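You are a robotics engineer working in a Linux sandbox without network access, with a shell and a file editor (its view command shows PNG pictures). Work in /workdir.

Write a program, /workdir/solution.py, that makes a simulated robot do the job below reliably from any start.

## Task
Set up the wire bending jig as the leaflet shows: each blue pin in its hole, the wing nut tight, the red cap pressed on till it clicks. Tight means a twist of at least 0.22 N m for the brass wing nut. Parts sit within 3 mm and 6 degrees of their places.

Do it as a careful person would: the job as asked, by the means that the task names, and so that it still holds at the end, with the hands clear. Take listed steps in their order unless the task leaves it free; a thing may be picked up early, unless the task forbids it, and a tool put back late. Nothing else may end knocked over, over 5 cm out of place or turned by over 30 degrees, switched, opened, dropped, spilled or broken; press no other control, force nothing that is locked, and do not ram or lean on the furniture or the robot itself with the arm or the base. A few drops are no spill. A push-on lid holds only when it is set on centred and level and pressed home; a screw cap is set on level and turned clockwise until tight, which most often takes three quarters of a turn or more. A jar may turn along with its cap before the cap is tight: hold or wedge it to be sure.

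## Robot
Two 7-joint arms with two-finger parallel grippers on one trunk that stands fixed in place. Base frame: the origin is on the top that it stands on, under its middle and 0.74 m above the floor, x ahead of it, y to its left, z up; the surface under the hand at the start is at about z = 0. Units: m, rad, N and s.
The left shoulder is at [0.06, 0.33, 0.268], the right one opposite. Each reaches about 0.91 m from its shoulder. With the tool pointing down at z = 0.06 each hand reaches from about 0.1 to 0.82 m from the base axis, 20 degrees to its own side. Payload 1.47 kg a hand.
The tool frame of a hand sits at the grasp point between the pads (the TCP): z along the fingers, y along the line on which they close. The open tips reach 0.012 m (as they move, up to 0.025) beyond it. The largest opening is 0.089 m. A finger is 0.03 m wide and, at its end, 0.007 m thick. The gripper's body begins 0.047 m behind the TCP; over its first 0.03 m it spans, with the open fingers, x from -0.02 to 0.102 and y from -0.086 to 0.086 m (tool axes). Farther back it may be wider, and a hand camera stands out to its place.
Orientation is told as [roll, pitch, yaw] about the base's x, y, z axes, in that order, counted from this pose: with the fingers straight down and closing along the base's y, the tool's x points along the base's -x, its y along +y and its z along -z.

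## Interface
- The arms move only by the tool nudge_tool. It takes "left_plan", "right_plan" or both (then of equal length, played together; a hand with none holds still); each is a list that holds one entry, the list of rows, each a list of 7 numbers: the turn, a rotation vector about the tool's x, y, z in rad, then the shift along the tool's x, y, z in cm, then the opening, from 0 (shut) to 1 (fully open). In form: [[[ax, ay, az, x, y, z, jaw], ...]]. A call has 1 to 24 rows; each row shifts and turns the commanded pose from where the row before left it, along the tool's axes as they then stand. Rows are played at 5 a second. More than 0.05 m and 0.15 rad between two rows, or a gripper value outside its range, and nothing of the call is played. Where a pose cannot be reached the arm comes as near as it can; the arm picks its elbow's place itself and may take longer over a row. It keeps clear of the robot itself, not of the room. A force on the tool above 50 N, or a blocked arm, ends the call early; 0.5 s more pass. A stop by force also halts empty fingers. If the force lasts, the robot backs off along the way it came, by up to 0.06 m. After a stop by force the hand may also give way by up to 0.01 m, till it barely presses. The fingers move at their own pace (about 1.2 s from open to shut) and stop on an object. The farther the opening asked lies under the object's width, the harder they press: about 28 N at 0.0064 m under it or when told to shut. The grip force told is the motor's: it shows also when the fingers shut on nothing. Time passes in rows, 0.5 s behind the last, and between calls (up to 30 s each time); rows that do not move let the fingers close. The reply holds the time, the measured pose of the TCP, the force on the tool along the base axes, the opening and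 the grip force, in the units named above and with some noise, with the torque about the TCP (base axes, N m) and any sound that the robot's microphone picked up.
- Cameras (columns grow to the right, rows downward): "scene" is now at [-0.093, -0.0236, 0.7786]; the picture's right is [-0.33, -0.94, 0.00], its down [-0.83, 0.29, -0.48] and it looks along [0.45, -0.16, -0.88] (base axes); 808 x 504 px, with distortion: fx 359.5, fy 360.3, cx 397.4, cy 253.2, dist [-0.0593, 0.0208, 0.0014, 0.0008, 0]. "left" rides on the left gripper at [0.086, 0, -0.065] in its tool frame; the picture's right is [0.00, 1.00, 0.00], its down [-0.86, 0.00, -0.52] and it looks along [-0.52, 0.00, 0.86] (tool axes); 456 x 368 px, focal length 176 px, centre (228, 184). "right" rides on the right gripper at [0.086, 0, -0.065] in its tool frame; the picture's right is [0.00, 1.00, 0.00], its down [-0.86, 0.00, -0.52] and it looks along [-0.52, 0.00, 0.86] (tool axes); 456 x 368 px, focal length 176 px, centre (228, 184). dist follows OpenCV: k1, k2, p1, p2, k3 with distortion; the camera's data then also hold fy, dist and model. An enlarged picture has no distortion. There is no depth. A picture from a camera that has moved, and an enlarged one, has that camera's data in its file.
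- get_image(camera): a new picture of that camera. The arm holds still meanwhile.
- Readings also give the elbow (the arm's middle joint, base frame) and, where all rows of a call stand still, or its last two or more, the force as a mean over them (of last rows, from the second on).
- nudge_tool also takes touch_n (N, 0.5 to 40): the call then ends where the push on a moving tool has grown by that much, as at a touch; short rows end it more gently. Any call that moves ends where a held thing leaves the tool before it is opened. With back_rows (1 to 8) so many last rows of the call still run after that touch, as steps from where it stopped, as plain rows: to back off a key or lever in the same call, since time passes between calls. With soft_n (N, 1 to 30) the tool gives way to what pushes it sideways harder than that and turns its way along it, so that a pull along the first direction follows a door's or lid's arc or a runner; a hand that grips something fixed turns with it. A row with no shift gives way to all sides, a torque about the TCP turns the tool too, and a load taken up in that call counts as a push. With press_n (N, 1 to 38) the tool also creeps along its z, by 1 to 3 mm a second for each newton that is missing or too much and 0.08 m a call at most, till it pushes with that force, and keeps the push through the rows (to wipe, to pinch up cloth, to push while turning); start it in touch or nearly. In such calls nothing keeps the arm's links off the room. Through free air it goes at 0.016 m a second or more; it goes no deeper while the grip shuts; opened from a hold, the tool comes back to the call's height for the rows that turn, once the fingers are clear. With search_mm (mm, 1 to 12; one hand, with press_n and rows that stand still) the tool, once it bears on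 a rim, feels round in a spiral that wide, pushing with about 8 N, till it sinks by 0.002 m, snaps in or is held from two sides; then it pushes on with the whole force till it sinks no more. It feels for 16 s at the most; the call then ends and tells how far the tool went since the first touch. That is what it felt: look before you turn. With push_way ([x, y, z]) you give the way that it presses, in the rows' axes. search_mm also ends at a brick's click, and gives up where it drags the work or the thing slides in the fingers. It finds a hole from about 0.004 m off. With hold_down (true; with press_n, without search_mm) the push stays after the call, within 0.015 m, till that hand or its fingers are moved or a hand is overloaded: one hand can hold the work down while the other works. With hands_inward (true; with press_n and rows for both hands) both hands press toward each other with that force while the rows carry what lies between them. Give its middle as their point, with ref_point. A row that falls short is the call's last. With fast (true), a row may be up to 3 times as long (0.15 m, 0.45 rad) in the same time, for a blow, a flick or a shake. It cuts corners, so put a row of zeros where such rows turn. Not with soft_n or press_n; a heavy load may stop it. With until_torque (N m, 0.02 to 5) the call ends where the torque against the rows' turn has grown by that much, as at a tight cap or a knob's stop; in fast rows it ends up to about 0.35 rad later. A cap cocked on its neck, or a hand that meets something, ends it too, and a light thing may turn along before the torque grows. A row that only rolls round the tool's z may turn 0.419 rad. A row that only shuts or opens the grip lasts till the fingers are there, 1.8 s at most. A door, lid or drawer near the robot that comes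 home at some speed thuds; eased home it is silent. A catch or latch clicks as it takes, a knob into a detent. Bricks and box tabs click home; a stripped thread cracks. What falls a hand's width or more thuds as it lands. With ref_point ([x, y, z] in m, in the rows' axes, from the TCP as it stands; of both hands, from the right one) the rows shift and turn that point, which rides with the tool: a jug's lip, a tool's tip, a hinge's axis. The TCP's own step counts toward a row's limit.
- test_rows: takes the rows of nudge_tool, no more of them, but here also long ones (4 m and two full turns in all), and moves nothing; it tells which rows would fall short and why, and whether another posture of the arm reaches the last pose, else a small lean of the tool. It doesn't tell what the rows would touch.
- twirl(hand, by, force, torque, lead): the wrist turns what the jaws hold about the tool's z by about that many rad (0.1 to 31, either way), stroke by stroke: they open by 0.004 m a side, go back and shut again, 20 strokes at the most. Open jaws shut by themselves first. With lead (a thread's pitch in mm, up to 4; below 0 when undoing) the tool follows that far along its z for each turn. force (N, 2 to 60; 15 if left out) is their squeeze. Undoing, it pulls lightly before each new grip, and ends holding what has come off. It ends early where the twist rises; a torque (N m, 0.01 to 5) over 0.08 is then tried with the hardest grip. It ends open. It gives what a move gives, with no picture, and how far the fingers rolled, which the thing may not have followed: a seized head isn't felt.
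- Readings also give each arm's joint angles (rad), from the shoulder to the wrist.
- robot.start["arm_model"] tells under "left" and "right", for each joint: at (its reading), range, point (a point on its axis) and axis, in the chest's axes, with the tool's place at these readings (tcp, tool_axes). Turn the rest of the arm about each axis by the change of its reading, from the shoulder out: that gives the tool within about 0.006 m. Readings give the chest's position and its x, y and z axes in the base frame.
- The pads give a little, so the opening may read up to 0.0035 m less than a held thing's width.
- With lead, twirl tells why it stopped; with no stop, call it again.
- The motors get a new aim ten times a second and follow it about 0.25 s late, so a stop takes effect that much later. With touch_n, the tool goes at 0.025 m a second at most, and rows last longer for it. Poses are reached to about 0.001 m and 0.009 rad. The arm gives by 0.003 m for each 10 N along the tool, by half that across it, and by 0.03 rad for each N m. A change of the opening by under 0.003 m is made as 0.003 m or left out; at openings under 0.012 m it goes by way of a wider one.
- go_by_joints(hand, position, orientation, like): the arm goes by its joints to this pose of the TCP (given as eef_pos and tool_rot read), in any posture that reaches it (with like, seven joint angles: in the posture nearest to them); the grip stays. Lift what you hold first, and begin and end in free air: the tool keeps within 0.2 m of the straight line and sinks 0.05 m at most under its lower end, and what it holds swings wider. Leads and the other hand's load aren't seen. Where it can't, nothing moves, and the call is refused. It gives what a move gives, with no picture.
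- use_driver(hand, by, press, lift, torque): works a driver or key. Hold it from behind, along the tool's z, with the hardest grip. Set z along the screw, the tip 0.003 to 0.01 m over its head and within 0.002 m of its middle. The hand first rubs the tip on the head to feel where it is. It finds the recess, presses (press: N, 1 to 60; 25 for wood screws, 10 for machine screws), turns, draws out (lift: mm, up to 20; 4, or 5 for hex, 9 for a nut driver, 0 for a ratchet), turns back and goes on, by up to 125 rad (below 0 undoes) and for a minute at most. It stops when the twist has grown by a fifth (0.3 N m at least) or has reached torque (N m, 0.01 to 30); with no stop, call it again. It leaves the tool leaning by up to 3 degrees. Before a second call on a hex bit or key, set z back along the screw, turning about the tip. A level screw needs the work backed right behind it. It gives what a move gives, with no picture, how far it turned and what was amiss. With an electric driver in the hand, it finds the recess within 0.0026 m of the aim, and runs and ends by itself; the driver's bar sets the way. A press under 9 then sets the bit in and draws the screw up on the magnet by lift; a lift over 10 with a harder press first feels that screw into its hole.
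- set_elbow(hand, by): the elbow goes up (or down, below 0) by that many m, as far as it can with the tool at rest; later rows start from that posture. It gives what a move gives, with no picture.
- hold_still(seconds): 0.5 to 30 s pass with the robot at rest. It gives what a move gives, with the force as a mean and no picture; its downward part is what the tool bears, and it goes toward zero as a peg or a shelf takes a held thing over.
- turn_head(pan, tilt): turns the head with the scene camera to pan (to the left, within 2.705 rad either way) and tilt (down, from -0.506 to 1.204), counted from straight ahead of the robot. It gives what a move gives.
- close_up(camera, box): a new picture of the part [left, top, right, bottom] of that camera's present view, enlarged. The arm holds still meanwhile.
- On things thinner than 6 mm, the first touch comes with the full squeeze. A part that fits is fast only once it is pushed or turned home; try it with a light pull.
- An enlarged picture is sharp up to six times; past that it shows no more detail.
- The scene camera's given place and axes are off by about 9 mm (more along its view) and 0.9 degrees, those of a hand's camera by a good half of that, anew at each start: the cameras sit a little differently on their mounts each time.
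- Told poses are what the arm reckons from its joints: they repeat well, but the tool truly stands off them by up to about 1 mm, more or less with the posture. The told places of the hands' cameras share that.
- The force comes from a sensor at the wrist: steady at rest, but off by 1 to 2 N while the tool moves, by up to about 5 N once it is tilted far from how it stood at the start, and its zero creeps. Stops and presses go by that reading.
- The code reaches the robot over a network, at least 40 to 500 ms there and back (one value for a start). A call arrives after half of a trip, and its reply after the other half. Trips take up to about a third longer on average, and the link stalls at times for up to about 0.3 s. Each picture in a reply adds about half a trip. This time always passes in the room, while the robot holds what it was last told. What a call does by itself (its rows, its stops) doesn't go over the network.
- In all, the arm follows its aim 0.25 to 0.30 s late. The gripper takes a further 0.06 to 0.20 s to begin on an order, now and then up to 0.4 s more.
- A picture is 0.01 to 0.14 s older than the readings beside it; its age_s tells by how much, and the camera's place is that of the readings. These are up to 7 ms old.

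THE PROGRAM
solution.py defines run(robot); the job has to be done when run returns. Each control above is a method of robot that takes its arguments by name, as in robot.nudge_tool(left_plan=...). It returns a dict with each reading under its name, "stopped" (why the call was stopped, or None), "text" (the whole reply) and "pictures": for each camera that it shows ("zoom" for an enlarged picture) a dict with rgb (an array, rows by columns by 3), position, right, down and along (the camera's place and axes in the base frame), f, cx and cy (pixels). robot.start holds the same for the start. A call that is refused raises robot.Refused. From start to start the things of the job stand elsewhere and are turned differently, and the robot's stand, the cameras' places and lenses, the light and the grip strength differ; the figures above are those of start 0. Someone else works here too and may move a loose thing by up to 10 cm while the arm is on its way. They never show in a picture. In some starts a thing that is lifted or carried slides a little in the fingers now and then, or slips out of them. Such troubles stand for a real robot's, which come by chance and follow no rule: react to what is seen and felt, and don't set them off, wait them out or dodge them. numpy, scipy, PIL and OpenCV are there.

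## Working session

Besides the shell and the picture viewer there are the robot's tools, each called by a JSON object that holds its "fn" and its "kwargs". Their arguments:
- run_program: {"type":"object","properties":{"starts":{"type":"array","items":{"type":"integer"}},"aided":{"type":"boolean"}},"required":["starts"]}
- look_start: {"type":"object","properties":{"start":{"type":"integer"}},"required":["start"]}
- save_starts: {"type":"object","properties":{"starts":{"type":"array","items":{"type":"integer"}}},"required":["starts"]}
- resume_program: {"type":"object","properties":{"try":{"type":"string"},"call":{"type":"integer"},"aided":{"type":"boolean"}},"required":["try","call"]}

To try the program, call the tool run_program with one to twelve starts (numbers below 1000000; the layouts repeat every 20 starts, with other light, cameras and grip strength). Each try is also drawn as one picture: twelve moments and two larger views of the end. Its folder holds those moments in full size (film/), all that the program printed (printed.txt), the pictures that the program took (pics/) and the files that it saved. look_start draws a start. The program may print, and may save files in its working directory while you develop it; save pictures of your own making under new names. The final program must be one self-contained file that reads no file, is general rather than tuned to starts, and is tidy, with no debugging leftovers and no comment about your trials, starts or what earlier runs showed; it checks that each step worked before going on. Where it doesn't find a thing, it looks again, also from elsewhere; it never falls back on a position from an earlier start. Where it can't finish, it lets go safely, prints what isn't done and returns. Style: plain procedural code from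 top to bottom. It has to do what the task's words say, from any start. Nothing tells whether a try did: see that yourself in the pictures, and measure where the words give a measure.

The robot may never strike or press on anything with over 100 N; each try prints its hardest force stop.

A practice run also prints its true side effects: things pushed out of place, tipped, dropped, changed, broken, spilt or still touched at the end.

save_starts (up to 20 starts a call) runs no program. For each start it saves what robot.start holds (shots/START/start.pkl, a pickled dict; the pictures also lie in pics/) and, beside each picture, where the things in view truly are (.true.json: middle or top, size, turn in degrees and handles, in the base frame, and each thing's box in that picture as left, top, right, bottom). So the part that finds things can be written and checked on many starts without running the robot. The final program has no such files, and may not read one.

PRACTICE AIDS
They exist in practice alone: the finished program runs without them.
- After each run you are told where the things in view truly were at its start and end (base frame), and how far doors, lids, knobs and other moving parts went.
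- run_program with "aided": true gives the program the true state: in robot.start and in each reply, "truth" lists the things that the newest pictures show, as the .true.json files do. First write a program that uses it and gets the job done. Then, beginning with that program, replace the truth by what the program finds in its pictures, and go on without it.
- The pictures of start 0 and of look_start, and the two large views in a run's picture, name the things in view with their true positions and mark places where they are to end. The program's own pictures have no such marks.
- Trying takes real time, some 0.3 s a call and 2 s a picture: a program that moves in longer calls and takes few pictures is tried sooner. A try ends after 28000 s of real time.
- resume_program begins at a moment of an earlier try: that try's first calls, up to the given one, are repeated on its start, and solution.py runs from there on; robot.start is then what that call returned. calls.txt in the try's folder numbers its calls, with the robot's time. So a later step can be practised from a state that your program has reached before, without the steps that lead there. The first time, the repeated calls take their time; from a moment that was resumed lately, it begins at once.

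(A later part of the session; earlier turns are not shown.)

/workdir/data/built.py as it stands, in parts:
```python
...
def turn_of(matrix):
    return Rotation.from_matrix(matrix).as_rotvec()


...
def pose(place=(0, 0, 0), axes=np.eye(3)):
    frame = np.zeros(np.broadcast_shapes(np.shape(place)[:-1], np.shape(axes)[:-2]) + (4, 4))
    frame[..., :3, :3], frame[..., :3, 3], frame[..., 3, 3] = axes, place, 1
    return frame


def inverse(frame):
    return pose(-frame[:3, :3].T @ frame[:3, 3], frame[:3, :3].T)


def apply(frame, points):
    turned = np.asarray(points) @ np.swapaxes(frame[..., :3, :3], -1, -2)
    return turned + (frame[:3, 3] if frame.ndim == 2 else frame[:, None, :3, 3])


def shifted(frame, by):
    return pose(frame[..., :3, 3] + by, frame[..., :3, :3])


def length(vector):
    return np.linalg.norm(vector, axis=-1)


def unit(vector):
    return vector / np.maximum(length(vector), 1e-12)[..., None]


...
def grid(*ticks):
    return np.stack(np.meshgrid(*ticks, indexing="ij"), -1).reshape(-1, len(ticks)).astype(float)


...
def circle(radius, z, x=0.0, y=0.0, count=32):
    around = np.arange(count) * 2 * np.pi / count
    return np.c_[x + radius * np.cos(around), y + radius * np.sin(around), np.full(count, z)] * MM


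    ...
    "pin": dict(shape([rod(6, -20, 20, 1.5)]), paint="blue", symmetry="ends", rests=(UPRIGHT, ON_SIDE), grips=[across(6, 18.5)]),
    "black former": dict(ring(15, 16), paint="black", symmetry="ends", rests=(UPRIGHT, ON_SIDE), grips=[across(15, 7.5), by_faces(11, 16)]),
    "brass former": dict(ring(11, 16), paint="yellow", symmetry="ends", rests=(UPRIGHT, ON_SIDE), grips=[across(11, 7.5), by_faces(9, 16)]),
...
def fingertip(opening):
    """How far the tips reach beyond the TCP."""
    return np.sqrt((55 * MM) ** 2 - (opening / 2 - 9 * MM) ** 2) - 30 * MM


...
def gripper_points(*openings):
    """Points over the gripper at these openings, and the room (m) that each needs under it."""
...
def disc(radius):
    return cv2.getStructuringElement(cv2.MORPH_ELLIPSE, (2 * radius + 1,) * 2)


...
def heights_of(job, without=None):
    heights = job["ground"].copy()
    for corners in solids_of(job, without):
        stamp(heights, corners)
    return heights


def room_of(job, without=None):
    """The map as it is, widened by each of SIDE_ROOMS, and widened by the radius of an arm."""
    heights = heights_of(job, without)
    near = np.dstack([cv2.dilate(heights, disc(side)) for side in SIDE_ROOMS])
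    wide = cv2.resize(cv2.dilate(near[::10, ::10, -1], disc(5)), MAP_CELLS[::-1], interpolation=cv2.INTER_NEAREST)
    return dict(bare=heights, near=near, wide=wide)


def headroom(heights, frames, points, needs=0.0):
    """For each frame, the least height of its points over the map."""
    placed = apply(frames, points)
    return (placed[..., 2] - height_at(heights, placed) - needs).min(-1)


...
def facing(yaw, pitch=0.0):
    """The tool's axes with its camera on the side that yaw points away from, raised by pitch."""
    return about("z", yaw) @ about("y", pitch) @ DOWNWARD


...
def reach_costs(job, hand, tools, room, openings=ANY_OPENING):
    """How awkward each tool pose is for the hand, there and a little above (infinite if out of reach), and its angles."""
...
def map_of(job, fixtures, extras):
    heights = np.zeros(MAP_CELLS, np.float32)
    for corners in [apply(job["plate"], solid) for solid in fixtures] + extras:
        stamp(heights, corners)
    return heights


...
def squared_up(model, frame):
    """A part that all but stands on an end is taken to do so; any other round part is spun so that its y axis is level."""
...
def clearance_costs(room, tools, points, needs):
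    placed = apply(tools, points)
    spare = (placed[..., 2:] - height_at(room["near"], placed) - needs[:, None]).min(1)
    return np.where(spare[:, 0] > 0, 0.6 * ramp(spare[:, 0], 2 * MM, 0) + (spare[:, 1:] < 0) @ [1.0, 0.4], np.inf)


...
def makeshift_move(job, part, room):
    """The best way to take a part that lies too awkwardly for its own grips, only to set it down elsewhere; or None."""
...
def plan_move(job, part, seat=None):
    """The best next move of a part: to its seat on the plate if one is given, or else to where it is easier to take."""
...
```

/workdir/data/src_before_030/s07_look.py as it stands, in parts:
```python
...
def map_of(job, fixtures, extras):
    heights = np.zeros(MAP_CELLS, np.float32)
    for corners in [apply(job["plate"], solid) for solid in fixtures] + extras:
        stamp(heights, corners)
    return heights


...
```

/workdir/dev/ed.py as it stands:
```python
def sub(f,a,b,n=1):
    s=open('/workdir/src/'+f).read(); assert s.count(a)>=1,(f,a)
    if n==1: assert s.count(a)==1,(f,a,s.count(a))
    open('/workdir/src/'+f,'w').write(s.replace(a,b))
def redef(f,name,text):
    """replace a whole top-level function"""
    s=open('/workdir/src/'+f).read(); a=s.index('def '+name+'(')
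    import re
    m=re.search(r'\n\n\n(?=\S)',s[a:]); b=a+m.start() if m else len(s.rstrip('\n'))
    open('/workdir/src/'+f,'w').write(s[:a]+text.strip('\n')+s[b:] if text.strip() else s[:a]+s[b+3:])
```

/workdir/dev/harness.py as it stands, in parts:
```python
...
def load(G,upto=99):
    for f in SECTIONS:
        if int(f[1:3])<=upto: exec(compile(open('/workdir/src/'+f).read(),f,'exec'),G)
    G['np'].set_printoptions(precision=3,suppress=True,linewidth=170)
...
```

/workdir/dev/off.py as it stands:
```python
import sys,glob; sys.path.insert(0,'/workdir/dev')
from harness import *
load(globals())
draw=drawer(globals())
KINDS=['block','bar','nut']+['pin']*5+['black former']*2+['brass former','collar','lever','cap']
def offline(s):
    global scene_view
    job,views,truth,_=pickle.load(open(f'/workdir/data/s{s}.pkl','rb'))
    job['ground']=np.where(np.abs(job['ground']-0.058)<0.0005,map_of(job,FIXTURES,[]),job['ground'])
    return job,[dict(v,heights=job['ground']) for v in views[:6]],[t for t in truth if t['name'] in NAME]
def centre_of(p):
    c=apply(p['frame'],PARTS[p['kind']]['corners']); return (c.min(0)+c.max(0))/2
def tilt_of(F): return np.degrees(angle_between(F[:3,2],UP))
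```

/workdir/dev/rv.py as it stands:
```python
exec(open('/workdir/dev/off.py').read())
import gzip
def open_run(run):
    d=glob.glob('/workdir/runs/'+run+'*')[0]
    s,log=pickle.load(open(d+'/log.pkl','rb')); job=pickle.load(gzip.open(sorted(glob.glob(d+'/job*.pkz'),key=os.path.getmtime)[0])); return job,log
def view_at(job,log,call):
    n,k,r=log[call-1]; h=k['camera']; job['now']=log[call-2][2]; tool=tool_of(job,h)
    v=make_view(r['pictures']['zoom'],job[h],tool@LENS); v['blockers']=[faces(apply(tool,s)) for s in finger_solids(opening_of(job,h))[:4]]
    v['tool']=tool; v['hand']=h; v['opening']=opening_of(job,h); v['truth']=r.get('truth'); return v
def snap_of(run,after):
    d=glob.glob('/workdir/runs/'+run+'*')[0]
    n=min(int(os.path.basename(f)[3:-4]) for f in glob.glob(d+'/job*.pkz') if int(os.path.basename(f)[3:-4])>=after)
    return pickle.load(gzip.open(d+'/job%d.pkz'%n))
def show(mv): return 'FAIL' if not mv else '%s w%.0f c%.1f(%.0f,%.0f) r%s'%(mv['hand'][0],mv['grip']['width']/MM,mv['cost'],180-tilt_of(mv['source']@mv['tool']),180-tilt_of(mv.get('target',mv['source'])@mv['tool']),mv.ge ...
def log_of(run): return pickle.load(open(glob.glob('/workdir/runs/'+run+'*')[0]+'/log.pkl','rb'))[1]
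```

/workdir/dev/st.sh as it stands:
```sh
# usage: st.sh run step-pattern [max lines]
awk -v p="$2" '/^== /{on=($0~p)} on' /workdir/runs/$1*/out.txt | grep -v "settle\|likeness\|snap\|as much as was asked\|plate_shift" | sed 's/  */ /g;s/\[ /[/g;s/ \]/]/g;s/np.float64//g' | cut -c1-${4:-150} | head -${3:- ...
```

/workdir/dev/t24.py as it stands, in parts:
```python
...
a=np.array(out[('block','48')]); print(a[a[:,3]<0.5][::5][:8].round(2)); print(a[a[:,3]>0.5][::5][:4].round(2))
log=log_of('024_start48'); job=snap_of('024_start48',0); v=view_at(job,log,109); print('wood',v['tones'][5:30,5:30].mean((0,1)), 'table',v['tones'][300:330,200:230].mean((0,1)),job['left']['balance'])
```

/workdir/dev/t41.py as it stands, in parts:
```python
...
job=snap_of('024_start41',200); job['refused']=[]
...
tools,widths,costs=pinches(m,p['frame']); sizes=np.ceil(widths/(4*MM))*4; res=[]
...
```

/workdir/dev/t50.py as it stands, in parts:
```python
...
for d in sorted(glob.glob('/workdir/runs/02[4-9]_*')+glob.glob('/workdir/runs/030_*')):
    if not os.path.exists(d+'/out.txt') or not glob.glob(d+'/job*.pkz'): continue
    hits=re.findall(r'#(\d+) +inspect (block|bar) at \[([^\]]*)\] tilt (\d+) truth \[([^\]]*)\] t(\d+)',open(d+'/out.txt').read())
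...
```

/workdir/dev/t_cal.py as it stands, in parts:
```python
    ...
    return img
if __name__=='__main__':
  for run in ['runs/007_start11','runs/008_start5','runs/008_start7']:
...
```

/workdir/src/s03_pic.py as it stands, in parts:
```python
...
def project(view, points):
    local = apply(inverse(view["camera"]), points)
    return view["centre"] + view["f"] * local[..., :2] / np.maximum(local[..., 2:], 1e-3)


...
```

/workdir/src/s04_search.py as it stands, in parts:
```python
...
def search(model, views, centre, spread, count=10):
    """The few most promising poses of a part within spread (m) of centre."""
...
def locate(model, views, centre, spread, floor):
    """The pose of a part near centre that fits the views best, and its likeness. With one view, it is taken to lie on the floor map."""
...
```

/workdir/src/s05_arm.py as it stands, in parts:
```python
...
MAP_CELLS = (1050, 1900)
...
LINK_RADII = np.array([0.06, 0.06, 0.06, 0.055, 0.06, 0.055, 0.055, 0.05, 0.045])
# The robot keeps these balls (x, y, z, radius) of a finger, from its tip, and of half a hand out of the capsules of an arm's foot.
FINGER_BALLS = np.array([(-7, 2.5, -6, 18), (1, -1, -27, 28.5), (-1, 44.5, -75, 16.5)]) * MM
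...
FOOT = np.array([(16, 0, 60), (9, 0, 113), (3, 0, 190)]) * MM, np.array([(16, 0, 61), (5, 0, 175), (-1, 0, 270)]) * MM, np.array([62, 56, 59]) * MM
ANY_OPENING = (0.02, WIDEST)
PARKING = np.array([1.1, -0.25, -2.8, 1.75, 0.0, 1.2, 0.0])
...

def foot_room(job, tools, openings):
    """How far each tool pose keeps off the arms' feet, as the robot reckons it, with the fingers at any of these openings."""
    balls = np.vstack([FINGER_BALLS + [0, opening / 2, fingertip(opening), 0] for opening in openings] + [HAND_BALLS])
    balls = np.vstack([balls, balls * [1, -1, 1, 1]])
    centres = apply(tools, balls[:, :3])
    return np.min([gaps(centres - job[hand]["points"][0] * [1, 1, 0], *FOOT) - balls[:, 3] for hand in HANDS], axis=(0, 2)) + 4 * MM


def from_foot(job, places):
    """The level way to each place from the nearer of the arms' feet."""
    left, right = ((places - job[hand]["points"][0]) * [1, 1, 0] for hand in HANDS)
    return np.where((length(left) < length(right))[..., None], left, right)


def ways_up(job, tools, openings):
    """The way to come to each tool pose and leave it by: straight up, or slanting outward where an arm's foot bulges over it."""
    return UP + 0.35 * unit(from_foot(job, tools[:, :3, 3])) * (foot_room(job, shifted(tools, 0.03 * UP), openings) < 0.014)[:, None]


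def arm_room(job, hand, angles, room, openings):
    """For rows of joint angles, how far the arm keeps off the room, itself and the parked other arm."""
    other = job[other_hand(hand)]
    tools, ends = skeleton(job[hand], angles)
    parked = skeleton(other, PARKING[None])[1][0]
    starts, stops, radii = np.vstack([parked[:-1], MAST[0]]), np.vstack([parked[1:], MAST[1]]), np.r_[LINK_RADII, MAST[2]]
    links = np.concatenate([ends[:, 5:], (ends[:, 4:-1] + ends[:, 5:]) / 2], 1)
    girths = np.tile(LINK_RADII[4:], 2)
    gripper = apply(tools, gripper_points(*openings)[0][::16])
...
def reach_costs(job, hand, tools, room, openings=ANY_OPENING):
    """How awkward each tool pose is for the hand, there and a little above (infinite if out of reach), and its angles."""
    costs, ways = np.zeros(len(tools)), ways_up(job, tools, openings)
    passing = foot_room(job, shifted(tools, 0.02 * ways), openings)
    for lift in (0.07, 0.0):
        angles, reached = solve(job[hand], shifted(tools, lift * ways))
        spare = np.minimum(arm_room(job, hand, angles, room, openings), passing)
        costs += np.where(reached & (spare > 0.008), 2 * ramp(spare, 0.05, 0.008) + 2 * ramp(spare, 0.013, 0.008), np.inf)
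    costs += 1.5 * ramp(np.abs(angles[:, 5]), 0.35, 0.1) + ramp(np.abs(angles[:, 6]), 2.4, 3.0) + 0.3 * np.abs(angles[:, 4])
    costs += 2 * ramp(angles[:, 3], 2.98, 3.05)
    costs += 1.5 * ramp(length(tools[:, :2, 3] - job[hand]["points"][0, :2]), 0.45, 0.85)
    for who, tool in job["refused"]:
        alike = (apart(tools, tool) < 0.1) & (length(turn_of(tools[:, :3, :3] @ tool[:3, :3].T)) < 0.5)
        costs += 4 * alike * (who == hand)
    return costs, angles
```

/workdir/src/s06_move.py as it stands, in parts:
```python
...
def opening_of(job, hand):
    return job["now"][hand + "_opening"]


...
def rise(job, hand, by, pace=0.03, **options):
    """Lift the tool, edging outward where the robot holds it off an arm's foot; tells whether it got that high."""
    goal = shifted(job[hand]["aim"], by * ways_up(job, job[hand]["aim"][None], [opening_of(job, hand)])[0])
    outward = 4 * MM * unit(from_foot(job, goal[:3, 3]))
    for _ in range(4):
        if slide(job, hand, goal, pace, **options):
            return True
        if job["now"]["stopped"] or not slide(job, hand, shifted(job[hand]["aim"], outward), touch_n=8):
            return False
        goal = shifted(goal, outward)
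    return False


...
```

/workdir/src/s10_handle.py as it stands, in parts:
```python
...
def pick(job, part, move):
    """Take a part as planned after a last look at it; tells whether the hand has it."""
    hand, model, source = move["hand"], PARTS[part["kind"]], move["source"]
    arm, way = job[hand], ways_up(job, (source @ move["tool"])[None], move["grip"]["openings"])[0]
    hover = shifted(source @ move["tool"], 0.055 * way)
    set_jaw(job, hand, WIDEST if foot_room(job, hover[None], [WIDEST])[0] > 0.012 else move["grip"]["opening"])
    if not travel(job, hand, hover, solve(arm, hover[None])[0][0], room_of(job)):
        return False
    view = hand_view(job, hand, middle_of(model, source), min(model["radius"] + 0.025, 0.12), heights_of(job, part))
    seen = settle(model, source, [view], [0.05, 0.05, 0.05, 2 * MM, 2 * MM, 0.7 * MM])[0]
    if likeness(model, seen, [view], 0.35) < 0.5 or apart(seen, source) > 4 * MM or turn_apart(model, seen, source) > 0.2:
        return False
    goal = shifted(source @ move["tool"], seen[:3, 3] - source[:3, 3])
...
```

```bash
cd /workdir; cat > dev/t58.py <<'EOF'
exec(open('/workdir/dev/rv.py').read())
P,O,L,S,X,T=pickle.load(open('/workdir/data/keep4.pkl','rb'))
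ZK=np.array([0,10,20,25,30,35,40,50,60,70,80,90,100,110,120,130,140,160,180,200,260.]); XK=np.array([30,80,110,140,200.])
grp=np.array([0,0,1,1,2,2,3,4,5,6,7])[O]; keep=np.ones(O.shape,bool)
def res(x,full=False):
    Rz,xz,off=x[:len(ZK)],x[len(ZK):len(ZK)+len(XK)],np.r_[0,x[len(ZK)+len(XK):]]
    d=np.hypot(P[...,0]-np.interp(P[...,2],XK,xz),P[...,1])-np.interp(P[...,2],ZK,Rz)-off[grp]
    return (d.min(1)+S,d.argmin(1)) if full else np.r_[d.min(1)+S,0.3*np.diff(Rz,2),0.1*off]
x0=np.r_[np.interp(ZK,[0,40,100,120],[55,68,68,63]),[16,16,14,9,5],np.zeros(7)]
r=least_squares(res,x0,loss='soft_l1',max_nfev=25); e,k=res(r.x,True); n=np.arange(len(T))
print(np.c_[ZK,r.x[:len(ZK)]].T.round(1),r.x[len(ZK):].round(1),np.percentile(e,[1,5,25,50,75,95,99]).round(1))
for o in np.unique(O[n,k]):
    m=O[n,k]==o; print(o,m.sum(),np.percentile(e[m],[5,25,50,75,95]).round(1),np.percentile(P[n,k,2][m],[5,50,95]).round())
m=O[n,k]<2; Lk=L[n,k].copy(); Lk[:,1]=np.abs(Lk[:,1])-X[:,0]/2/MM; Lk[:,2]-=fingertip(X[:,0])/MM
import collections
for key,c in collections.Counter(map(tuple,Lk[m].round())).most_common(12):
    mm=m&(Lk.round()==key).all(1); print(key,c,np.percentile(e[mm],[5,25,50,75,95]).round(1))
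for w in np.unique(X[:,0]): print(w,np.percentile(e[m&(X[:,0]==w)],[5,25,50,75,95]).round(1))
EOF
python dev/t58.py | sed 's/np.float64//g'
```

```text
[[  0.   10.   20.   25.   30.   35.   40.   50.   60.   70.   80.   90.  100.  110.  120.  130.  140.  160.  180.  200.  260. ]
 [ 57.   53.7  48.5  45.7  65.4  68.2  67.8  67.7  67.7  67.6  67.7  69.3  61.2  64.9  63.4  62.7  61.   63.1  63.3  63.2  67.1]] [ 16.3  17.2   8.2  11.7   2.1  -0.8   2.4  -2.2  -1.9 -16.   10.2   0. ] [-6.1 -3.6 -0.9  0.   0.9  3.6  6.6]
0 1396 [-2.7 -0.8 -0.   0.7  2.5] [ 30.  51. 125.]
1 1375 [-2.  -0.7  0.   0.8  2.2] [ 31.  51. 122.]
2 87 [-4.2 -1.5  0.1  1.   4.6] [ 33.  66. 137.]
3 83 [-3.8 -1.6 -0.1  1.2  2.9] [ 34.  72. 146.]
4 147 [-6.2 -2.9  0.6  3.8  7.4] [ 53. 132. 183.]
5 124 [-6.1 -2.9 -0.5  2.1  6.3] [ 49. 136. 185.]
6 41 [-5.1 -2.6  0.1  2.2  7. ] [ 61. 124. 184.]
7 84 [-8.  -2.2 -0.3  2.2  5.2] [108. 148. 260.]
8 120 [-3.8 -1.9  0.   2.1  4.2] [122. 135. 161.]
9 339 [-5.4 -2.  -0.   2.1  5.2] [134. 156. 177.]
((-15.0), (7.0), (0.0)) 854 [-3.4 -1.1 -0.2  0.8  2.5]
((15.0), (7.0), (0.0)) 704 [-1.4 -0.7 -0.1  0.4  1.3]
((-15.0), (0.0), (0.0)) 425 [-2.6 -0.6  0.2  1.2  3.7]
((15.0), (0.0), (0.0)) 275 [-1.  -0.3  0.2  0.6  1.5]
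((15.0), (4.0), (0.0)) 59 [-1.2  0.   0.4  0.9  1.7]
((-15.0), (4.0), (0.0)) 54 [-1.9 -0.4  0.2  1.2  2.3]
((15.0), (7.0), (-4.0)) 53 [-2.6 -1.2  0.   0.6  1.6]
((-15.0), (7.0), (-4.0)) 29 [-1.9 -0.8 -0.1  0.7  2.3]
((15.0), (7.0), (-9.0)) 29 [-2.1 -0.6  0.4  1.   1.5]
((-15.0), (7.0), (-9.0)) 22 [-1.9 -1.3 -0.4  0.3  1.3]
((15.0), (7.0), (-13.0)) 21 [-2.5 -1.2 -0.3  0.5  1.8]
((15.0), (0.0), (-4.0)) 18 [-3.  -1.4 -0.6  0.8  2.4]
0.0 [-2.2 -1.1 -0.4  0.4  2.2]
0.015 [-1.5 -0.6 -0.1  0.4  1.2]
0.02 [-2.6 -0.9  0.2  1.2  3.5]
0.028 [-1.4 -0.4  0.1  0.6  1.4]
0.035 [-3.  -1.2 -0.2  1.2  2.9]
0.042 [-1.4 -0.4  0.1  0.6  1.4]
0.055 [-3.4 -0.6  0.4  1.5  2.8]
0.06 [-1.2 -0.4  0.1  0.7  1.9]
0.089 [-3.6 -1.   0.   1.1  3.1]
```

```bash
cd /workdir; cat > dev/t59.py <<'EOF'
exec(open('/workdir/dev/rv.py').read())
_,_,_,S,X,T=pickle.load(open('/workdir/data/keep4.pkl','rb'))
R,p,W=T[:,:3,:3],T[:,:3,3]/MM,X[:,0]/MM; tipz=fingertip(X[:,0])/MM
PAD=grid([-15,15],[0,7],[0,-7,-14,-24,-36],[0])
def cyl(P,x0,r,z0,z1):
    a=np.hypot(P[...,0]-x0,P[...,1])-r; b=np.maximum(z0-P[...,2],P[...,2]-z1)
    return np.hypot(np.maximum(a,0),np.maximum(b,0))+np.minimum(np.maximum(a,b),0)
NF=2
def res(x,full=False):
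    G=np.vstack([PAD,x[9:].reshape(-1,4)]); nf=len(PAD)+NF
    L=np.tile(G[:,:3],(len(T),1,1)); L[:,:nf,1]+=W[:,None]/2; L[:,:nf,2]+=tipz[:,None]
    L=np.concatenate([L,L*[1,-1,1]],1); P=L@R.transpose(0,2,1)+p[:,None]
    d=np.minimum(cyl(P,*x[:4]),cyl(P,x[4],x[5],x[3],400))-x[6]-np.tile(G[:,3],2)
    return (d.min(1)+S,d.argmin(1)%len(G)) if full else np.r_[d.min(1)+S,0.05*(x-x0)]
x0=np.r_[16.5,63,33,92,8,58,5,0,0,np.ravel([(0,8,-35,14),(-1,42,-75,12),(4,36,-42,20),(92,6,-70,12),(-41,14,-95,18),(3,24,-143,34),(0,0,-200,48)])]
rng=np.random.default_rng(int(sys.argv[1])); best=None;t0=time.time()
while time.time()-t0<200:
    r=least_squares(res,(x0 if best is None else best.x)+rng.normal(size=len(x0))*(2.5 if best else 0.01),loss='soft_l1',max_nfev=15)
    if best is None or r.cost<best.cost: best=r
e,k=res(best.x,True); print(round(best.cost),best.x[:7].round(1),np.percentile(e,[1,5,25,50,75,95,99]).round(1))
print('pad',np.percentile(e[k<len(PAD)],[1,5,25,50,75,95,99]).round(1))
for i,g in enumerate(best.x[9:].reshape(-1,4)):
    m=k==i+len(PAD); print(g.round(1),m.sum(),np.percentile(e[m],[5,50,95]).round(1) if m.any() else '')
EOF
export OMP_NUM_THREADS=1; (python dev/t59.py 0 >/tmp/a.txt 2>&1 & python dev/t59.py 1 > /tmp/b.txt 2>&1; wait); cat /tmp/a.txt /tmp/b.txt
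```

```text
2921 [16.6 60.7 34.  89.5  9.  56.5  7.1] [-5.  -2.9 -0.8 -0.   0.8  3.1  5.4]
pad [-4.  -2.  -0.7 -0.   0.7  2.3  4. ]
[  0.1   0.9 -15.3  15.3] 369 [-2.2 -0.   2.8]
[ -1.2  48.7 -68.6   3.4] 177 [-5.8  0.1  5.5]
[  3.3  32.  -45.2  21.4] 103 [-4.7  0.   3.6]
[ 98.3   9.9 -73.9   2.9] 412 [-4.2 -0.   4.8]
[-35.3  11.5 -97.2  20.9] 92 [-4.4  0.2  3.7]
[   3.9   23.5 -140.1   29.3] 5 [-1.5  0.1  3.4]
[   1.7   -0.7 -195.    43.3] 1 [-0.2 -0.2 -0.2]
2921 [16.6 60.6 34.1 89.4  9.  56.4  7.2] [-5.  -2.9 -0.8 -0.   0.8  3.1  5.3]
pad [-4.  -2.  -0.7 -0.   0.7  2.3  4. ]
[  0.1   0.8 -15.1  15.3] 370 [-2.2 -0.1  2.8]
[ -1.3  48.2 -68.8   3.8] 180 [-5.9  0.1  5.3]
[  3.4  32.8 -44.4  20.5] 100 [-4.8  0.1  3.5]
[ 98.3   9.9 -74.    2.9] 411 [-4.2 -0.   4.8]
[-34.8  11.4 -97.1  21.3] 93 [-4.3  0.2  3.7]
[   4.    24.9 -141.2   28.2] 7 [-1.6 -0.2  2.8]
[   7.    -2.3 -199.8   40.8] 0 
```

```bash
cd /workdir; cat > dev/t60.py <<'EOF'
exec(open('/workdir/dev/rv.py').read())
for run,ns in (('030_start74',(538,556,714,728)),('030_start81',(164,178,234))):
    log=log_of(run); job=snap_of(run,0); views=[]
    for n in ns:
        views+=[view_at(job,log,c) for c in [c for c in range(n,0,-1) if log[c-1][0]=='close_up'][:2]]
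    h=views[0]['hand']; foot=job[h]['points'][0]*[1,1,0]; print(h,foot)
    ims=[]
    for v in views[:6]:
        im=draw(None,None,v,1)
        for r,z,c in ((70,0,(255,0,255)),(70,8,(0,255,0)),(46,30,(0,255,255))):
            for p in project(v,circle(r,z,count=90)+foot):
                if np.abs(p).max()<2000: cv2.circle(im,tuple(int(q) for q in p),1,c,-1)
        ims.append(im)
    cv2.imwrite('/workdir/pics/f%s.png'%run[-2:],np.hstack(ims[:3])[...,::-1])
cv2.imwrite('/workdir/pics/m.png',np.vstack([cv2.imread('/workdir/pics/f%s.png'%k) for k in (74,81)]))
EOF
python dev/t60.py
```

```text
left [0.06 0.33 0.  ]
right [ 0.06 -0.33  0.  ]
```

View /workdir/pics/m.png

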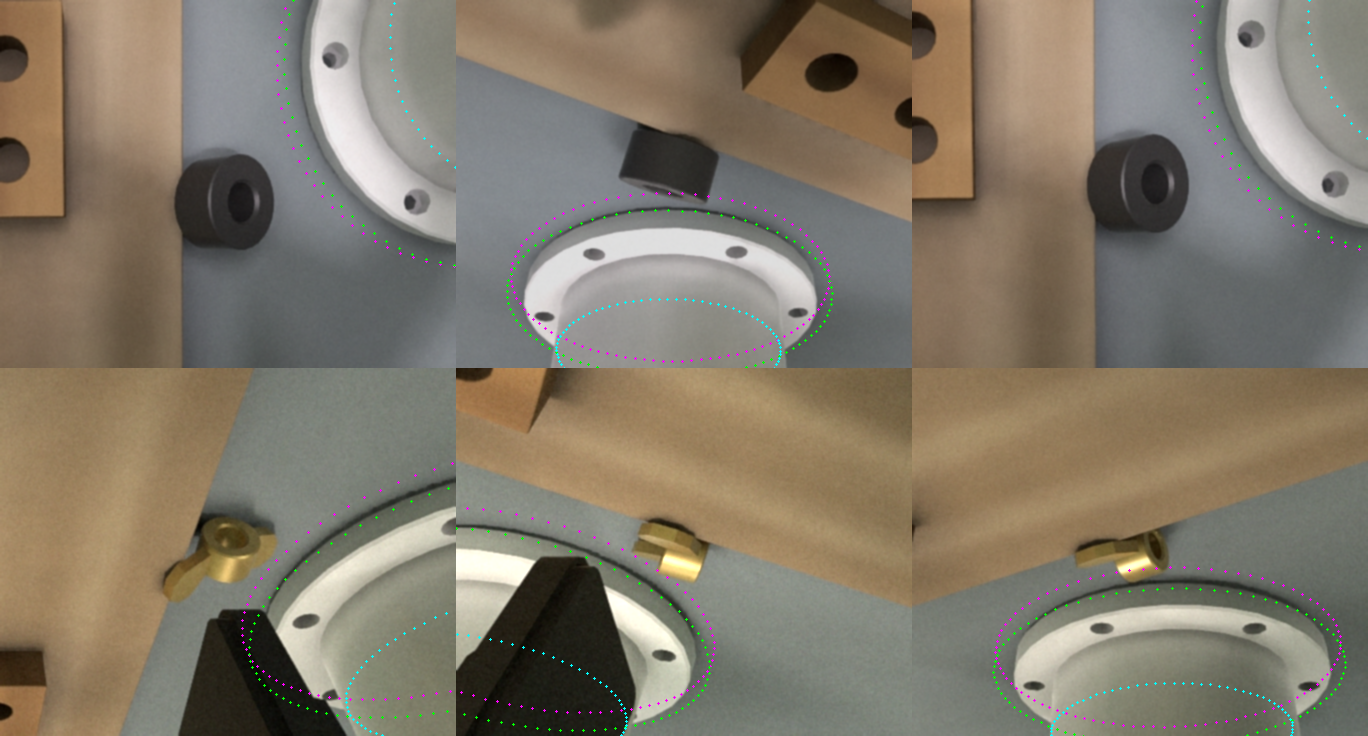

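```bash
cd /workdir; cp -r src data/src_before_032; cat > /tmp/e.py <<'EOF'
exec(open('/workdir/dev/ed.py').read())
s=open('/workdir/src/s05_arm.py').read()
a=s.index('# The robot keeps these balls'); b=s.index('ANY_OPENING')
s=s[:a]+'''# The robot keeps these balls (x, y, z, radius) of a finger, from its tip, and of half a hand 7 mm off two drums
# (x, radius, bottom, top) round an arm's foot. What it stands on is on the map.
FINGER_BALLS = np.vstack([grid([-15, 15], [0, 7], [0, -8, -17], [0]), [(0, 1, -15, 15.5), (-1, 48, -69, 7)]]) * MM
HAND_BALLS = np.array([(3, 32, -45, 23), (98, 10, -74, 6), (-35, 11, -97, 23), (4, 24, -141, 31), (0, 0, -197, 45)]) * MM
FOOT_DRUMS = np.array([(16.6, 60.7, 34, 89.5), (9, 56.5, 89.5, 330)]) * MM
FOOT = [rod(65, 0, 12), rod(52, 0, 40)]
'''+s[b:]
open('/workdir/src/s05_arm.py','w').write(s)
redef('s05_arm.py','foot_room','''def foot_room(job, tools, openings):
    """How far each tool pose keeps off the arms' feet, as the robot reckons it, with the fingers at any of these openings."""
    balls = np.vstack([FINGER_BALLS + [0, opening / 2, fingertip(opening), 0] for opening in openings] + [HAND_BALLS])
    balls = np.vstack([balls, balls * [1, -1, 1, 1]])
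    places = from_foot(job, tools[:, :3, 3]) + tools[:, 2, 3:] * UP
    x, y, z = np.moveaxis(apply(pose(places, tools[:, :3, :3]), balls[:, :3]), -1, 0)
    rooms = []
    for middle, radius, bottom, top in FOOT_DRUMS:
        beside, beyond = np.hypot(x - middle, y) - radius, np.maximum(bottom - z, z - top)
        rooms.append(np.hypot(beside.clip(0), beyond.clip(0)) + np.maximum(beside, beyond).clip(max=0) - balls[:, 3])
    return np.min(rooms, axis=(0, 2)) - MM
''')
redef('s05_arm.py','ways_up','''def ways_up(job, tools, openings):
    """The way to come to each tool pose and leave it by: straight up, or slanting outward where an arm's foot bulges over it.
    Also tells how far the tool keeps off the foot along it."""
    outward, rooms = unit(from_foot(job, tools[:, :3, 3])), foot_room(job, tools, openings)
    ways, cramped = np.tile(UP, (len(tools), 1)), np.flatnonzero(rooms < 0.04)
    wanted = np.minimum(rooms, 0.012) - 0.3 * MM
    for slant in (0.0, 0.2, 0.45, 0.8):
        ways[cramped] = UP + slant * outward[cramped]
        rooms[cramped] = np.min([foot_room(job, shifted(tools[cramped], lift * ways[cramped]), openings)
                                 for lift in (0.0, 0.006, 0.013, 0.025, 0.05)], axis=0)
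        cramped = cramped[rooms[cramped] < wanted[cramped]]
    return ways, rooms
''')
sub('s05_arm.py','''    costs, ways = np.zeros(len(tools)), ways_up(job, tools, openings)
    passing = foot_room(job, shifted(tools, 0.02 * ways), openings)
''','''    ways, passing = ways_up(job, tools, openings)
    costs = 3 * (length(ways) - 1)
''')
sub('s06_move.py','''[opening_of(job, hand)])[0])''','''[opening_of(job, hand)])[0][0])''')
sub('s10_handle.py','''move["grip"]["openings"])[0]
''','''move["grip"]["openings"])[0][0]
''')
sub('s07_look.py','''    heights = np.zeros(MAP_CELLS, np.float32)
    for corners in [apply(job["plate"], solid) for solid in fixtures] + extras:''','''    heights = np.zeros(MAP_CELLS, np.float32)
    feet = [solid + job[hand]["points"][0] * [1, 1, 0] for hand in HANDS for solid in FOOT]
    for corners in [apply(job["plate"], solid) for solid in fixtures] + feet + extras:''')
EOF
python /tmp/e.py; cat dev/t41.py; cat dev/t26.py
```

```text
exec(open('/workdir/dev/rv.py').read())
job=snap_of('024_start41',200); job['refused']=[]
for p in job['parts']: p.setdefault('fails',0)
p=next(p for p in job['parts'] if p['kind']=='nut'); m=PARTS['nut']
log=log_of('024_start41'); V=[view_at(job,log,c) for c in range(190,213) if log[c-1][0]=='close_up' and log[c-1][1]['camera']!='scene'][-2:]
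F,fit=locate(m,V,p['frame'][:3,3],0.016); p['frame']=F
g=headroom(job['floor'],p['frame'],m['corners']); p['frame'][2,3]-=g*(abs(g)<3*MM); print(F,fit,job['plate'][:3,3],[t for t in V[0]['truth'] if 'board' in t['name']])
room=room_of(job,p); print(g,show(makeshift_move(job,p,room)))
tools,widths,costs=pinches(m,p['frame']); sizes=np.ceil(widths/(4*MM))*4; res=[]
for size in np.unique(sizes):
    pinch,index=grip((0,1,0),size,0),np.flatnonzero(sizes==size)
    points, needs = gripper_points(pinch["width"] - 4 * MM, pinch["opening"])
    fr=foot_room(job,tools[index],pinch['openings']); index,fr=index[fr>0.004],fr[fr>0.004]
    if not len(index): continue
    placed=apply(tools[index],points); sp=(placed[...,2]-height_at(room['near'][...,0],placed)).min(1); sb=(placed[...,2]-height_at(room['bare'],placed)).min(1)
    rc=np.array([reach_costs(job,h,tools[index],room,pinch['openings'])[0] for h in HANDS]).T
    res+=[(fr[k]/MM,sp[k]/MM,sb[k]/MM,size,costs[index[k]],180-tilt_of(tools[index[k]]),*rc[k]) for k in np.flatnonzero(sb>0)]
res=np.array(res); print(res[np.argsort(-res[:,0])][:25].round(1))
src=open('/workdir/dev/t40.py').read(); exec(src[src.index('def parts_room'):src.index('for s,kind')])
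n=0
for size in (20,24):
    pinch,index=grip((0,1,0),size,0),np.flatnonzero(sizes==size)
    points, needs = gripper_points(pinch["width"] - 4 * MM, pinch["opening"])
    index=index[foot_room(job,tools[index],pinch['openings'])>0.010]; index=index[np.isfinite(clearance_costs(room,tools[index],points,needs))]
    for k in index[:8]:
        for h in HANDS:
            j,ok=solve(job[h],tools[k][None]); print(size,h,tools[k][:3,2].round(2),tools[k][:3,0].round(1),ok,j[0].round(2),(parts_room(job,h,j,room,pinch['openings'])[0]/MM).round())
exec(open('/workdir/dev/rv.py').read())
for s in sys.argv[1:]:
    job,views,truth=offline(s); job['parts']=[dict(p,rest=np.inf) for p in pickle.load(open(f'data/p{s}.pkl','rb'))]
    out=[]; t=time.time()
    for p in job['parts']:
        if p['frame'] is not None:
            m=PARTS[p['kind']]; p['frame']=squared_up(m,p['frame']); g=headroom(job['floor'],p['frame'],m['corners']); p['frame'][2,3]-=g*(abs(g)<3*MM)
    for p,(name,kind,place) in zip(job['parts'],STEPS):
        if p['frame'] is None: out.append(kind+' unseen'); p['frame']=job['plate']@place; continue
        m=PARTS[kind]; txt=[]
        for _ in range(5):
            mv=plan_move(job,p,job['plate']@place); txt.append(show(mv).replace(' rNone',''))
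            if not mv or mv['rest'] is None or 'target' not in mv: break
            F=squared_up(m,mv['target']); g=headroom(job['floor'],F,m['corners']); F[2,3]-=g*(abs(g)<5*MM); p['frame']=F; p['rest']=mv['rest']
        if len(txt)>1+2*(kind=='nut') or not mv or mv['cost']>7 or mv['rest'] is not None: out.append(kind+': '+' > '.join(txt))
        p['frame']=job['plate']@place
    print(s,' | '.join(out),'%.0fs'%(time.time()-t),flush=True)
```

```bash
cd /workdir; cat > dev/t61.py <<'EOF'
exec(open('/workdir/dev/rv.py').read())
CASES=[('030_start74',538,'black former'),('030_start74',714,'black former'),('030_start81',164,'nut'),('030_start81',234,'nut'),('030_start63',65,'block'),('030_start63',93,'block'),('024_start48',102,'block'),('030_start75',123,'bar'),('030_start66',95,'bar'),('030_start62',78,'block')]
def case(run,n,kind):
    import re
    d='/workdir/runs/'+run; k=max(int(os.path.basename(f)[3:-4]) for f in glob.glob(d+'/job*.pkz') if int(os.path.basename(f)[3:-4])<=n)
    job=snap_of(run,k); log=log_of(run)
    if all(p['frame'] is None for p in job['parts']): job=snap_of(run,k+1); [p.update(frame=None,done=None) for p in job['parts'] if p['done']]
    job['refused']=[]; job['ground']=np.maximum(job['ground'],map_of(job,[],[])); job['floor']=cv2.erode(map_of(job,FIXTURES[:2],[job['leaflet']]),disc(2))
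    at=np.array(re.search(r'#%d +inspect [a-z ]+ at \[([^\]]*)\]'%n,open(d+'/out.txt').read()).group(1).split(),float)
    p=min((p for p in job['parts'] if p['kind']==kind and not p['done']),key=lambda p:1 if p['frame'] is None else length(p['frame'][:3,3]-at)); m=PARTS[kind]
    for q in job['parts']: q.setdefault('fails',0)
    V=[dict(view_at(job,log,c),heights=heights_of(job,p)) for c in [c for c in range(n,0,-1) if log[c-1][0]=='close_up'][:2]]
    F,fit=locate(m,V,at,0.016,job['floor']); p['frame']=squared_up(m,F); g=headroom(job['floor'],p['frame'],m['corners']); p['frame'][2,3]-=g*(abs(g)<1.5*MM); p['rest']=np.inf
    return job,p,V
if __name__=='__main__':
  for c in CASES[int(sys.argv[1])::2]:
    job,p,V=case(*c); pickle.dump((job,job['parts'].index(p) if False else [q is p for q in job['parts']].index(True),V),gzip.open('/workdir/data/case_%s_%d.pkz'%c[:2],'wb',1))
    t=time.time(); mv=plan_move(job,p,job['plate']@next(s[2] for s in STEPS if s[1]==c[2])); txt=''
    if mv:
        T=mv['source']@mv['tool']; w,r=ways_up(job,T[None],mv['grip']['openings']); txt='room %.1f slant %.2f tip %s'%(r[0]/MM,length(w[0,:2]),((apply(T,[0,0,fingertip(mv['grip']['width'])])-p['frame'][:3,3])@T[:3,:3]/MM).round(1))
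    print(c,p['frame'][:3,3],show(mv),txt,'| makeshift',show(makeshift_move(job,p,room_of(job,p))),'%.0fs'%(time.time()-t),flush=True)
EOF
export OMP_NUM_THREADS=1; (python dev/t61.py 0 >/tmp/a.txt 2>&1 & python dev/t61.py 1 > /tmp/b.txt 2>&1; wait); cat /tmp/a.txt /tmp/b.txt
```

```text
('030_start74', 538, 'black former') [0.151 0.378 0.015] l w32 c9.3(60,60) r2 room 16.4 slant 0.00 tip [14.1  0.5 -3.9] | makeshift l w32 c9.3(60,60) rNone 6s
('030_start81', 164, 'nut') [ 0.152 -0.366  0.01 ] r w20 c13.8(60,60) r2 room 9.5 slant 0.00 tip [ 12.2   7.  -10.5] | makeshift r w20 c13.8(60,60) rNone 3s
('030_start63', 65, 'block') [0.202 0.415 0.018] l w20 c1.1(30,30) r2 room 61.1 slant 0.00 tip [-14.9  -1.1  -0.9] | makeshift l w20 c1.1(30,30) rNone 13s
('024_start48', 102, 'block') [0.15  0.409 0.009] l w36 c2.2(30,30) r2 room 47.2 slant 0.00 tip [ 8.8 -3.6 -6.3] | makeshift l w36 c2.2(30,30) rNone 14s
('030_start66', 95, 'bar') [ 0.166 -0.317  0.013] l w52 c9.9(28,22) rNone room 11.4 slant 0.45 tip [-4.   0.  -1.5] | makeshift l w56 c4.9(15,15) rNone 5s
('030_start74', 714, 'black former') [0.137 0.37  0.008] FAIL  | makeshift FAIL 10s
('030_start81', 234, 'nut') [ 0.141 -0.358  0.008] FAIL  | makeshift FAIL 3s
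('030_start63', 93, 'block') [0.186 0.416 0.009] l w20 c1.6(30,30) r2 room 55.4 slant 0.00 tip [-9.2 -0.3 -5. ] | makeshift l w20 c1.6(30,30) rNone 13s
('030_start75', 123, 'bar') [ 0.157 -0.344  0.013] l w52 c9.6(27,22) rNone room 13.4 slant 0.45 tip [ 4.   0.  -4.5] | makeshift l w56 c5.1(15,15) rNone 3s
('030_start62', 78, 'block') [0.119 0.232 0.021] l w18 c3.6(30,30) rNone room 27.8 slant 0.00 tip [ 4.   0.  -4.5] | makeshift l w20 c3.5(30,30) rNone 7s
```

```bash
cd /workdir; cat > dev/t62.py <<'EOF'
exec(open('/workdir/dev/rv.py').read())
job,k,V=pickle.load(gzip.open('/workdir/data/case_%s.pkz'%sys.argv[1])); p=job['parts'][k]; m=PARTS[p['kind']]; room=room_of(job,p); F=p['frame']; print(F)
c=F[:3,3]; out=from_foot(job,c); phi=np.arctan2(out[1],out[0]); print('r',length(out),np.degrees(phi),'plate yaw',np.degrees(turn_of(job['plate'][:3,:3])[2]),'to board edge',(apply(inverse(job['plate']),c)[0]+0.17)/MM)
w=float(sys.argv[2])*MM; ops=(w,w+10*MM); pts,needs=gripper_points(*ops)
off=grid(np.arange(-20,21,1),[0],np.arange(-8,15,1))*MM
for dy in (-60,-45,-30,-15,0,15,30,45,60):
    row=[]
    for pitch in (-30,-45,20,30,40,50,60):
        ax=facing(phi+np.radians(dy)+(np.pi if pitch>0 else 0),np.radians(-pitch))
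        if ax[:2,2]@out[:2]>0: ax=facing(phi+np.radians(dy)+(np.pi if pitch>0 else 0),np.radians(pitch))
        tools=pose(c,ax)@pose(off-fingertip(w)*UP); inset=np.minimum(15*MM-np.abs(off[:,0]),off[:,2])/MM
        a=np.isfinite(clearance_costs(room,tools,pts,needs)); b=a&(ways_up(job,tools,ops)[1]>0.008)
        rc=np.zeros(len(tools),bool)
        if b.any(): rc[b]=np.isfinite(np.min([reach_costs(job,h,tools[b],room,ops)[0] for h in HANDS],0))
        row.append('%d%s: %s'%(abs(pitch),'u' if ax[2,0]>0 else 'd','/'.join('%2.0f'%inset[s].max() if s.any() else ' -' for s in (a,b,rc))))
    print('%3d'%dy,' | '.join(row))
EOF
python dev/t62.py 030_start74_538 30; python dev/t62.py 030_start74_714 30; python dev/t62.py 030_start81_164 16
```

```text
[[-0.826  0.003 -0.564  0.151]
 [-0.002 -1.    -0.002  0.378]
 [-0.564  0.     0.826  0.015]
 [ 0.     0.     0.     1.   ]]
r 0.10283545255207158 27.579176512882725 plate yaw 0.11348070080278627 to board edge -13.559249892921093
-60 30u: -1/ -/ - | 45u:  0/ -/ - | 20d: -1/ -/ - | 30d: -1/ -/ - | 40d: -4/ -/ - | 50d:  -/ -/ - | 60d:  -/ -/ -
-45 30u:  4/ -/ - | 45u:  4/ -/ - | 20d:  5/ -/ - | 30d:  4/ -/ - | 40d: -3/ -/ - | 50d:  -/ -/ - | 60d:  -/ -/ -
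-30 30u:  9/ -/ - | 45u:  9/ -/ - | 20d:  9/-7/ - | 30d:  9/ -/ - | 40d: -3/ -/ - | 50d:  -/ -/ - | 60d:  -/ -/ -
-15 30u:  6/ -/ - | 45u:  6/-6/-6 | 20d:  7/-5/ - | 30d:  6/-7/-7 | 40d: -3/ -/ - | 50d:  -/ -/ - | 60d:  -/ -/ -
  0 30u:  1/ -/ - | 45u:  1/-3/-3 | 20d:  0/-3/ - | 30d:  1/-5/-5 | 40d: -3/-6/-6 | 50d:  -/ -/ - | 60d:  -/ -/ -
 15 30u: -1/ -/ - | 45u: -1/-4/-4 | 20d: -1/-4/ - | 30d: -1/-5/-5 | 40d: -3/-7/-7 | 50d:  -/ -/ - | 60d:  -/ -/ -
 30 30u: -1/ -/ - | 45u: -1/-8/-8 | 20d: -1/-6/ - | 30d: -1/-8/-8 | 40d: -3/ -/ - | 50d:  -/ -/ - | 60d:  -/ -/ -
 45 30u: -1/ -/ - | 45u: -1/ -/ - | 20d: -1/-8/ - | 30d: -1/ -/ - | 40d: -3/ -/ - | 50d:  -/ -/ - | 60d:  -/ -/ -
 60 30u: -1/ -/ - | 45u: -1/ -/ - | 20d: -1/ -/ - | 30d: -1/ -/ - | 40d: -3/ -/ - | 50d:  -/ -/ - | 60d:  -/ -/ -
[[ 0.977  0.213 -0.     0.137]
 [-0.213  0.977  0.     0.37 ]
 [ 0.    -0.     1.     0.008]
 [ 0.     0.     0.     1.   ]]
r 0.08725892280847021 27.3662952638026 plate yaw 0.11348070080278627 to board edge -27.23110836118947
-60 30u: -3/ -/ - | 45u: -2/ -/ - | 20d: -5/ -/ - | 30d: -4/ -/ - | 40d:  -/ -/ - | 50d:  -/ -/ - | 60d:  -/ -/ -
-45 30u:  0/ -/ - | 45u:  2/ -/ - | 20d: -2/ -/ - | 30d: -2/ -/ - | 40d:  -/ -/ - | 50d:  -/ -/ - | 60d:  -/ -/ -
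-30 30u:  3/ -/ - | 45u:  4/ -/ - | 20d:  0/ -/ - | 30d:  2/ -/ - | 40d:  -/ -/ - | 50d:  -/ -/ - | 60d:  -/ -/ -
-15 30u:  4/ -/ - | 45u:  4/ -/ - | 20d:  2/ -/ - | 30d:  4/ -/ - | 40d:  -/ -/ - | 50d:  -/ -/ - | 60d:  -/ -/ -
  0 30u:  4/ -/ - | 45u:  4/ -/ - | 20d:  4/ -/ - | 30d:  4/ -/ - | 40d:  -/ -/ - | 50d:  -/ -/ - | 60d:  -/ -/ -
 15 30u:  4/ -/ - | 45u:  4/ -/ - | 20d:  2/ -/ - | 30d:  4/ -/ - | 40d:  -/ -/ - | 50d:  -/ -/ - | 60d:  -/ -/ -
 30 30u: -2/ -/ - | 45u:  0/ -/ - | 20d: -3/ -/ - | 30d: -2/ -/ - | 40d:  -/ -/ - | 50d:  -/ -/ - | 60d:  -/ -/ -
 45 30u:  -/ -/ - | 45u: -6/ -/ - | 20d:  -/ -/ - | 30d:  -/ -/ - | 40d:  -/ -/ - | 50d:  -/ -/ - | 60d:  -/ -/ -
 60 30u:  -/ -/ - | 45u: -6/ -/ - | 20d:  -/ -/ - | 30d:  -/ -/ - | 40d: -8/ -/ - | 50d:  -/ -/ - | 60d:  -/ -/ -
[[-0.909 -0.413 -0.055  0.152]
 [-0.047 -0.03   0.998 -0.366]
 [-0.414  0.91   0.008  0.01 ]
 [ 0.     0.     0.     1.   ]]
r 0.09854152743963666 -21.51708081922222 plate yaw 0.03696500705676168 to board edge -13.298079008980084
-60 30u: -4/ -/ - | 45u: -4/ -/ - | 20d: -5/ -/ - | 30d: -4/ -/ - | 40d: -6/ -/ - | 50d:  -/ -/ - | 60d:  -/ -/ -
-45 30u: -4/ -/ - | 45u: -4/ -/ - | 20d: -5/ -/ - | 30d: -4/ -/ - | 40d: -6/ -/ - | 50d:  -/ -/ - | 60d:  -/ -/ -
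-30 30u: -4/ -/ - | 45u: -4/ -/ - | 20d: -5/ -/ - | 30d: -4/ -/ - | 40d: -6/ -/ - | 50d:  -/ -/ - | 60d:  -/ -/ -
-15 30u: -1/ -/ - | 45u: -1/ -/ - | 20d:  0/ -/ - | 30d: -1/ -/ - | 40d: -6/ -/ - | 50d:  -/ -/ - | 60d:  -/ -/ -
  0 30u:  3/ -/ - | 45u:  2/ -/ - | 20d:  4/ -/ - | 30d:  3/ -/ - | 40d: -6/ -/ - | 50d:  -/ -/ - | 60d:  -/ -/ -
 15 30u:  6/ -/ - | 45u:  5/ -/ - | 20d:  6/ -/ - | 30d:  6/ -/ - | 40d: -6/ -/ - | 50d:  -/ -/ - | 60d:  -/ -/ -
 30 30u:  5/ -/ - | 45u:  5/ -/ - | 20d:  6/ -/ - | 30d:  5/ -/ - | 40d: -6/ -/ - | 50d:  -/ -/ - | 60d:  -/ -/ -
 45 30u:  3/ -/ - | 45u:  2/ -/ - | 20d:  4/ -/ - | 30d:  3/ -/ - | 40d: -6/ -/ - | 50d:  -/ -/ - | 60d:  -/ -/ -
 60 30u: -1/ -/ - | 45u: -2/ -/ - | 20d: -1/ -/ - | 30d: -3/ -/ - | 40d:  -/ -/ - | 50d:  -/ -/ - | 60d:  -/ -/ -
```

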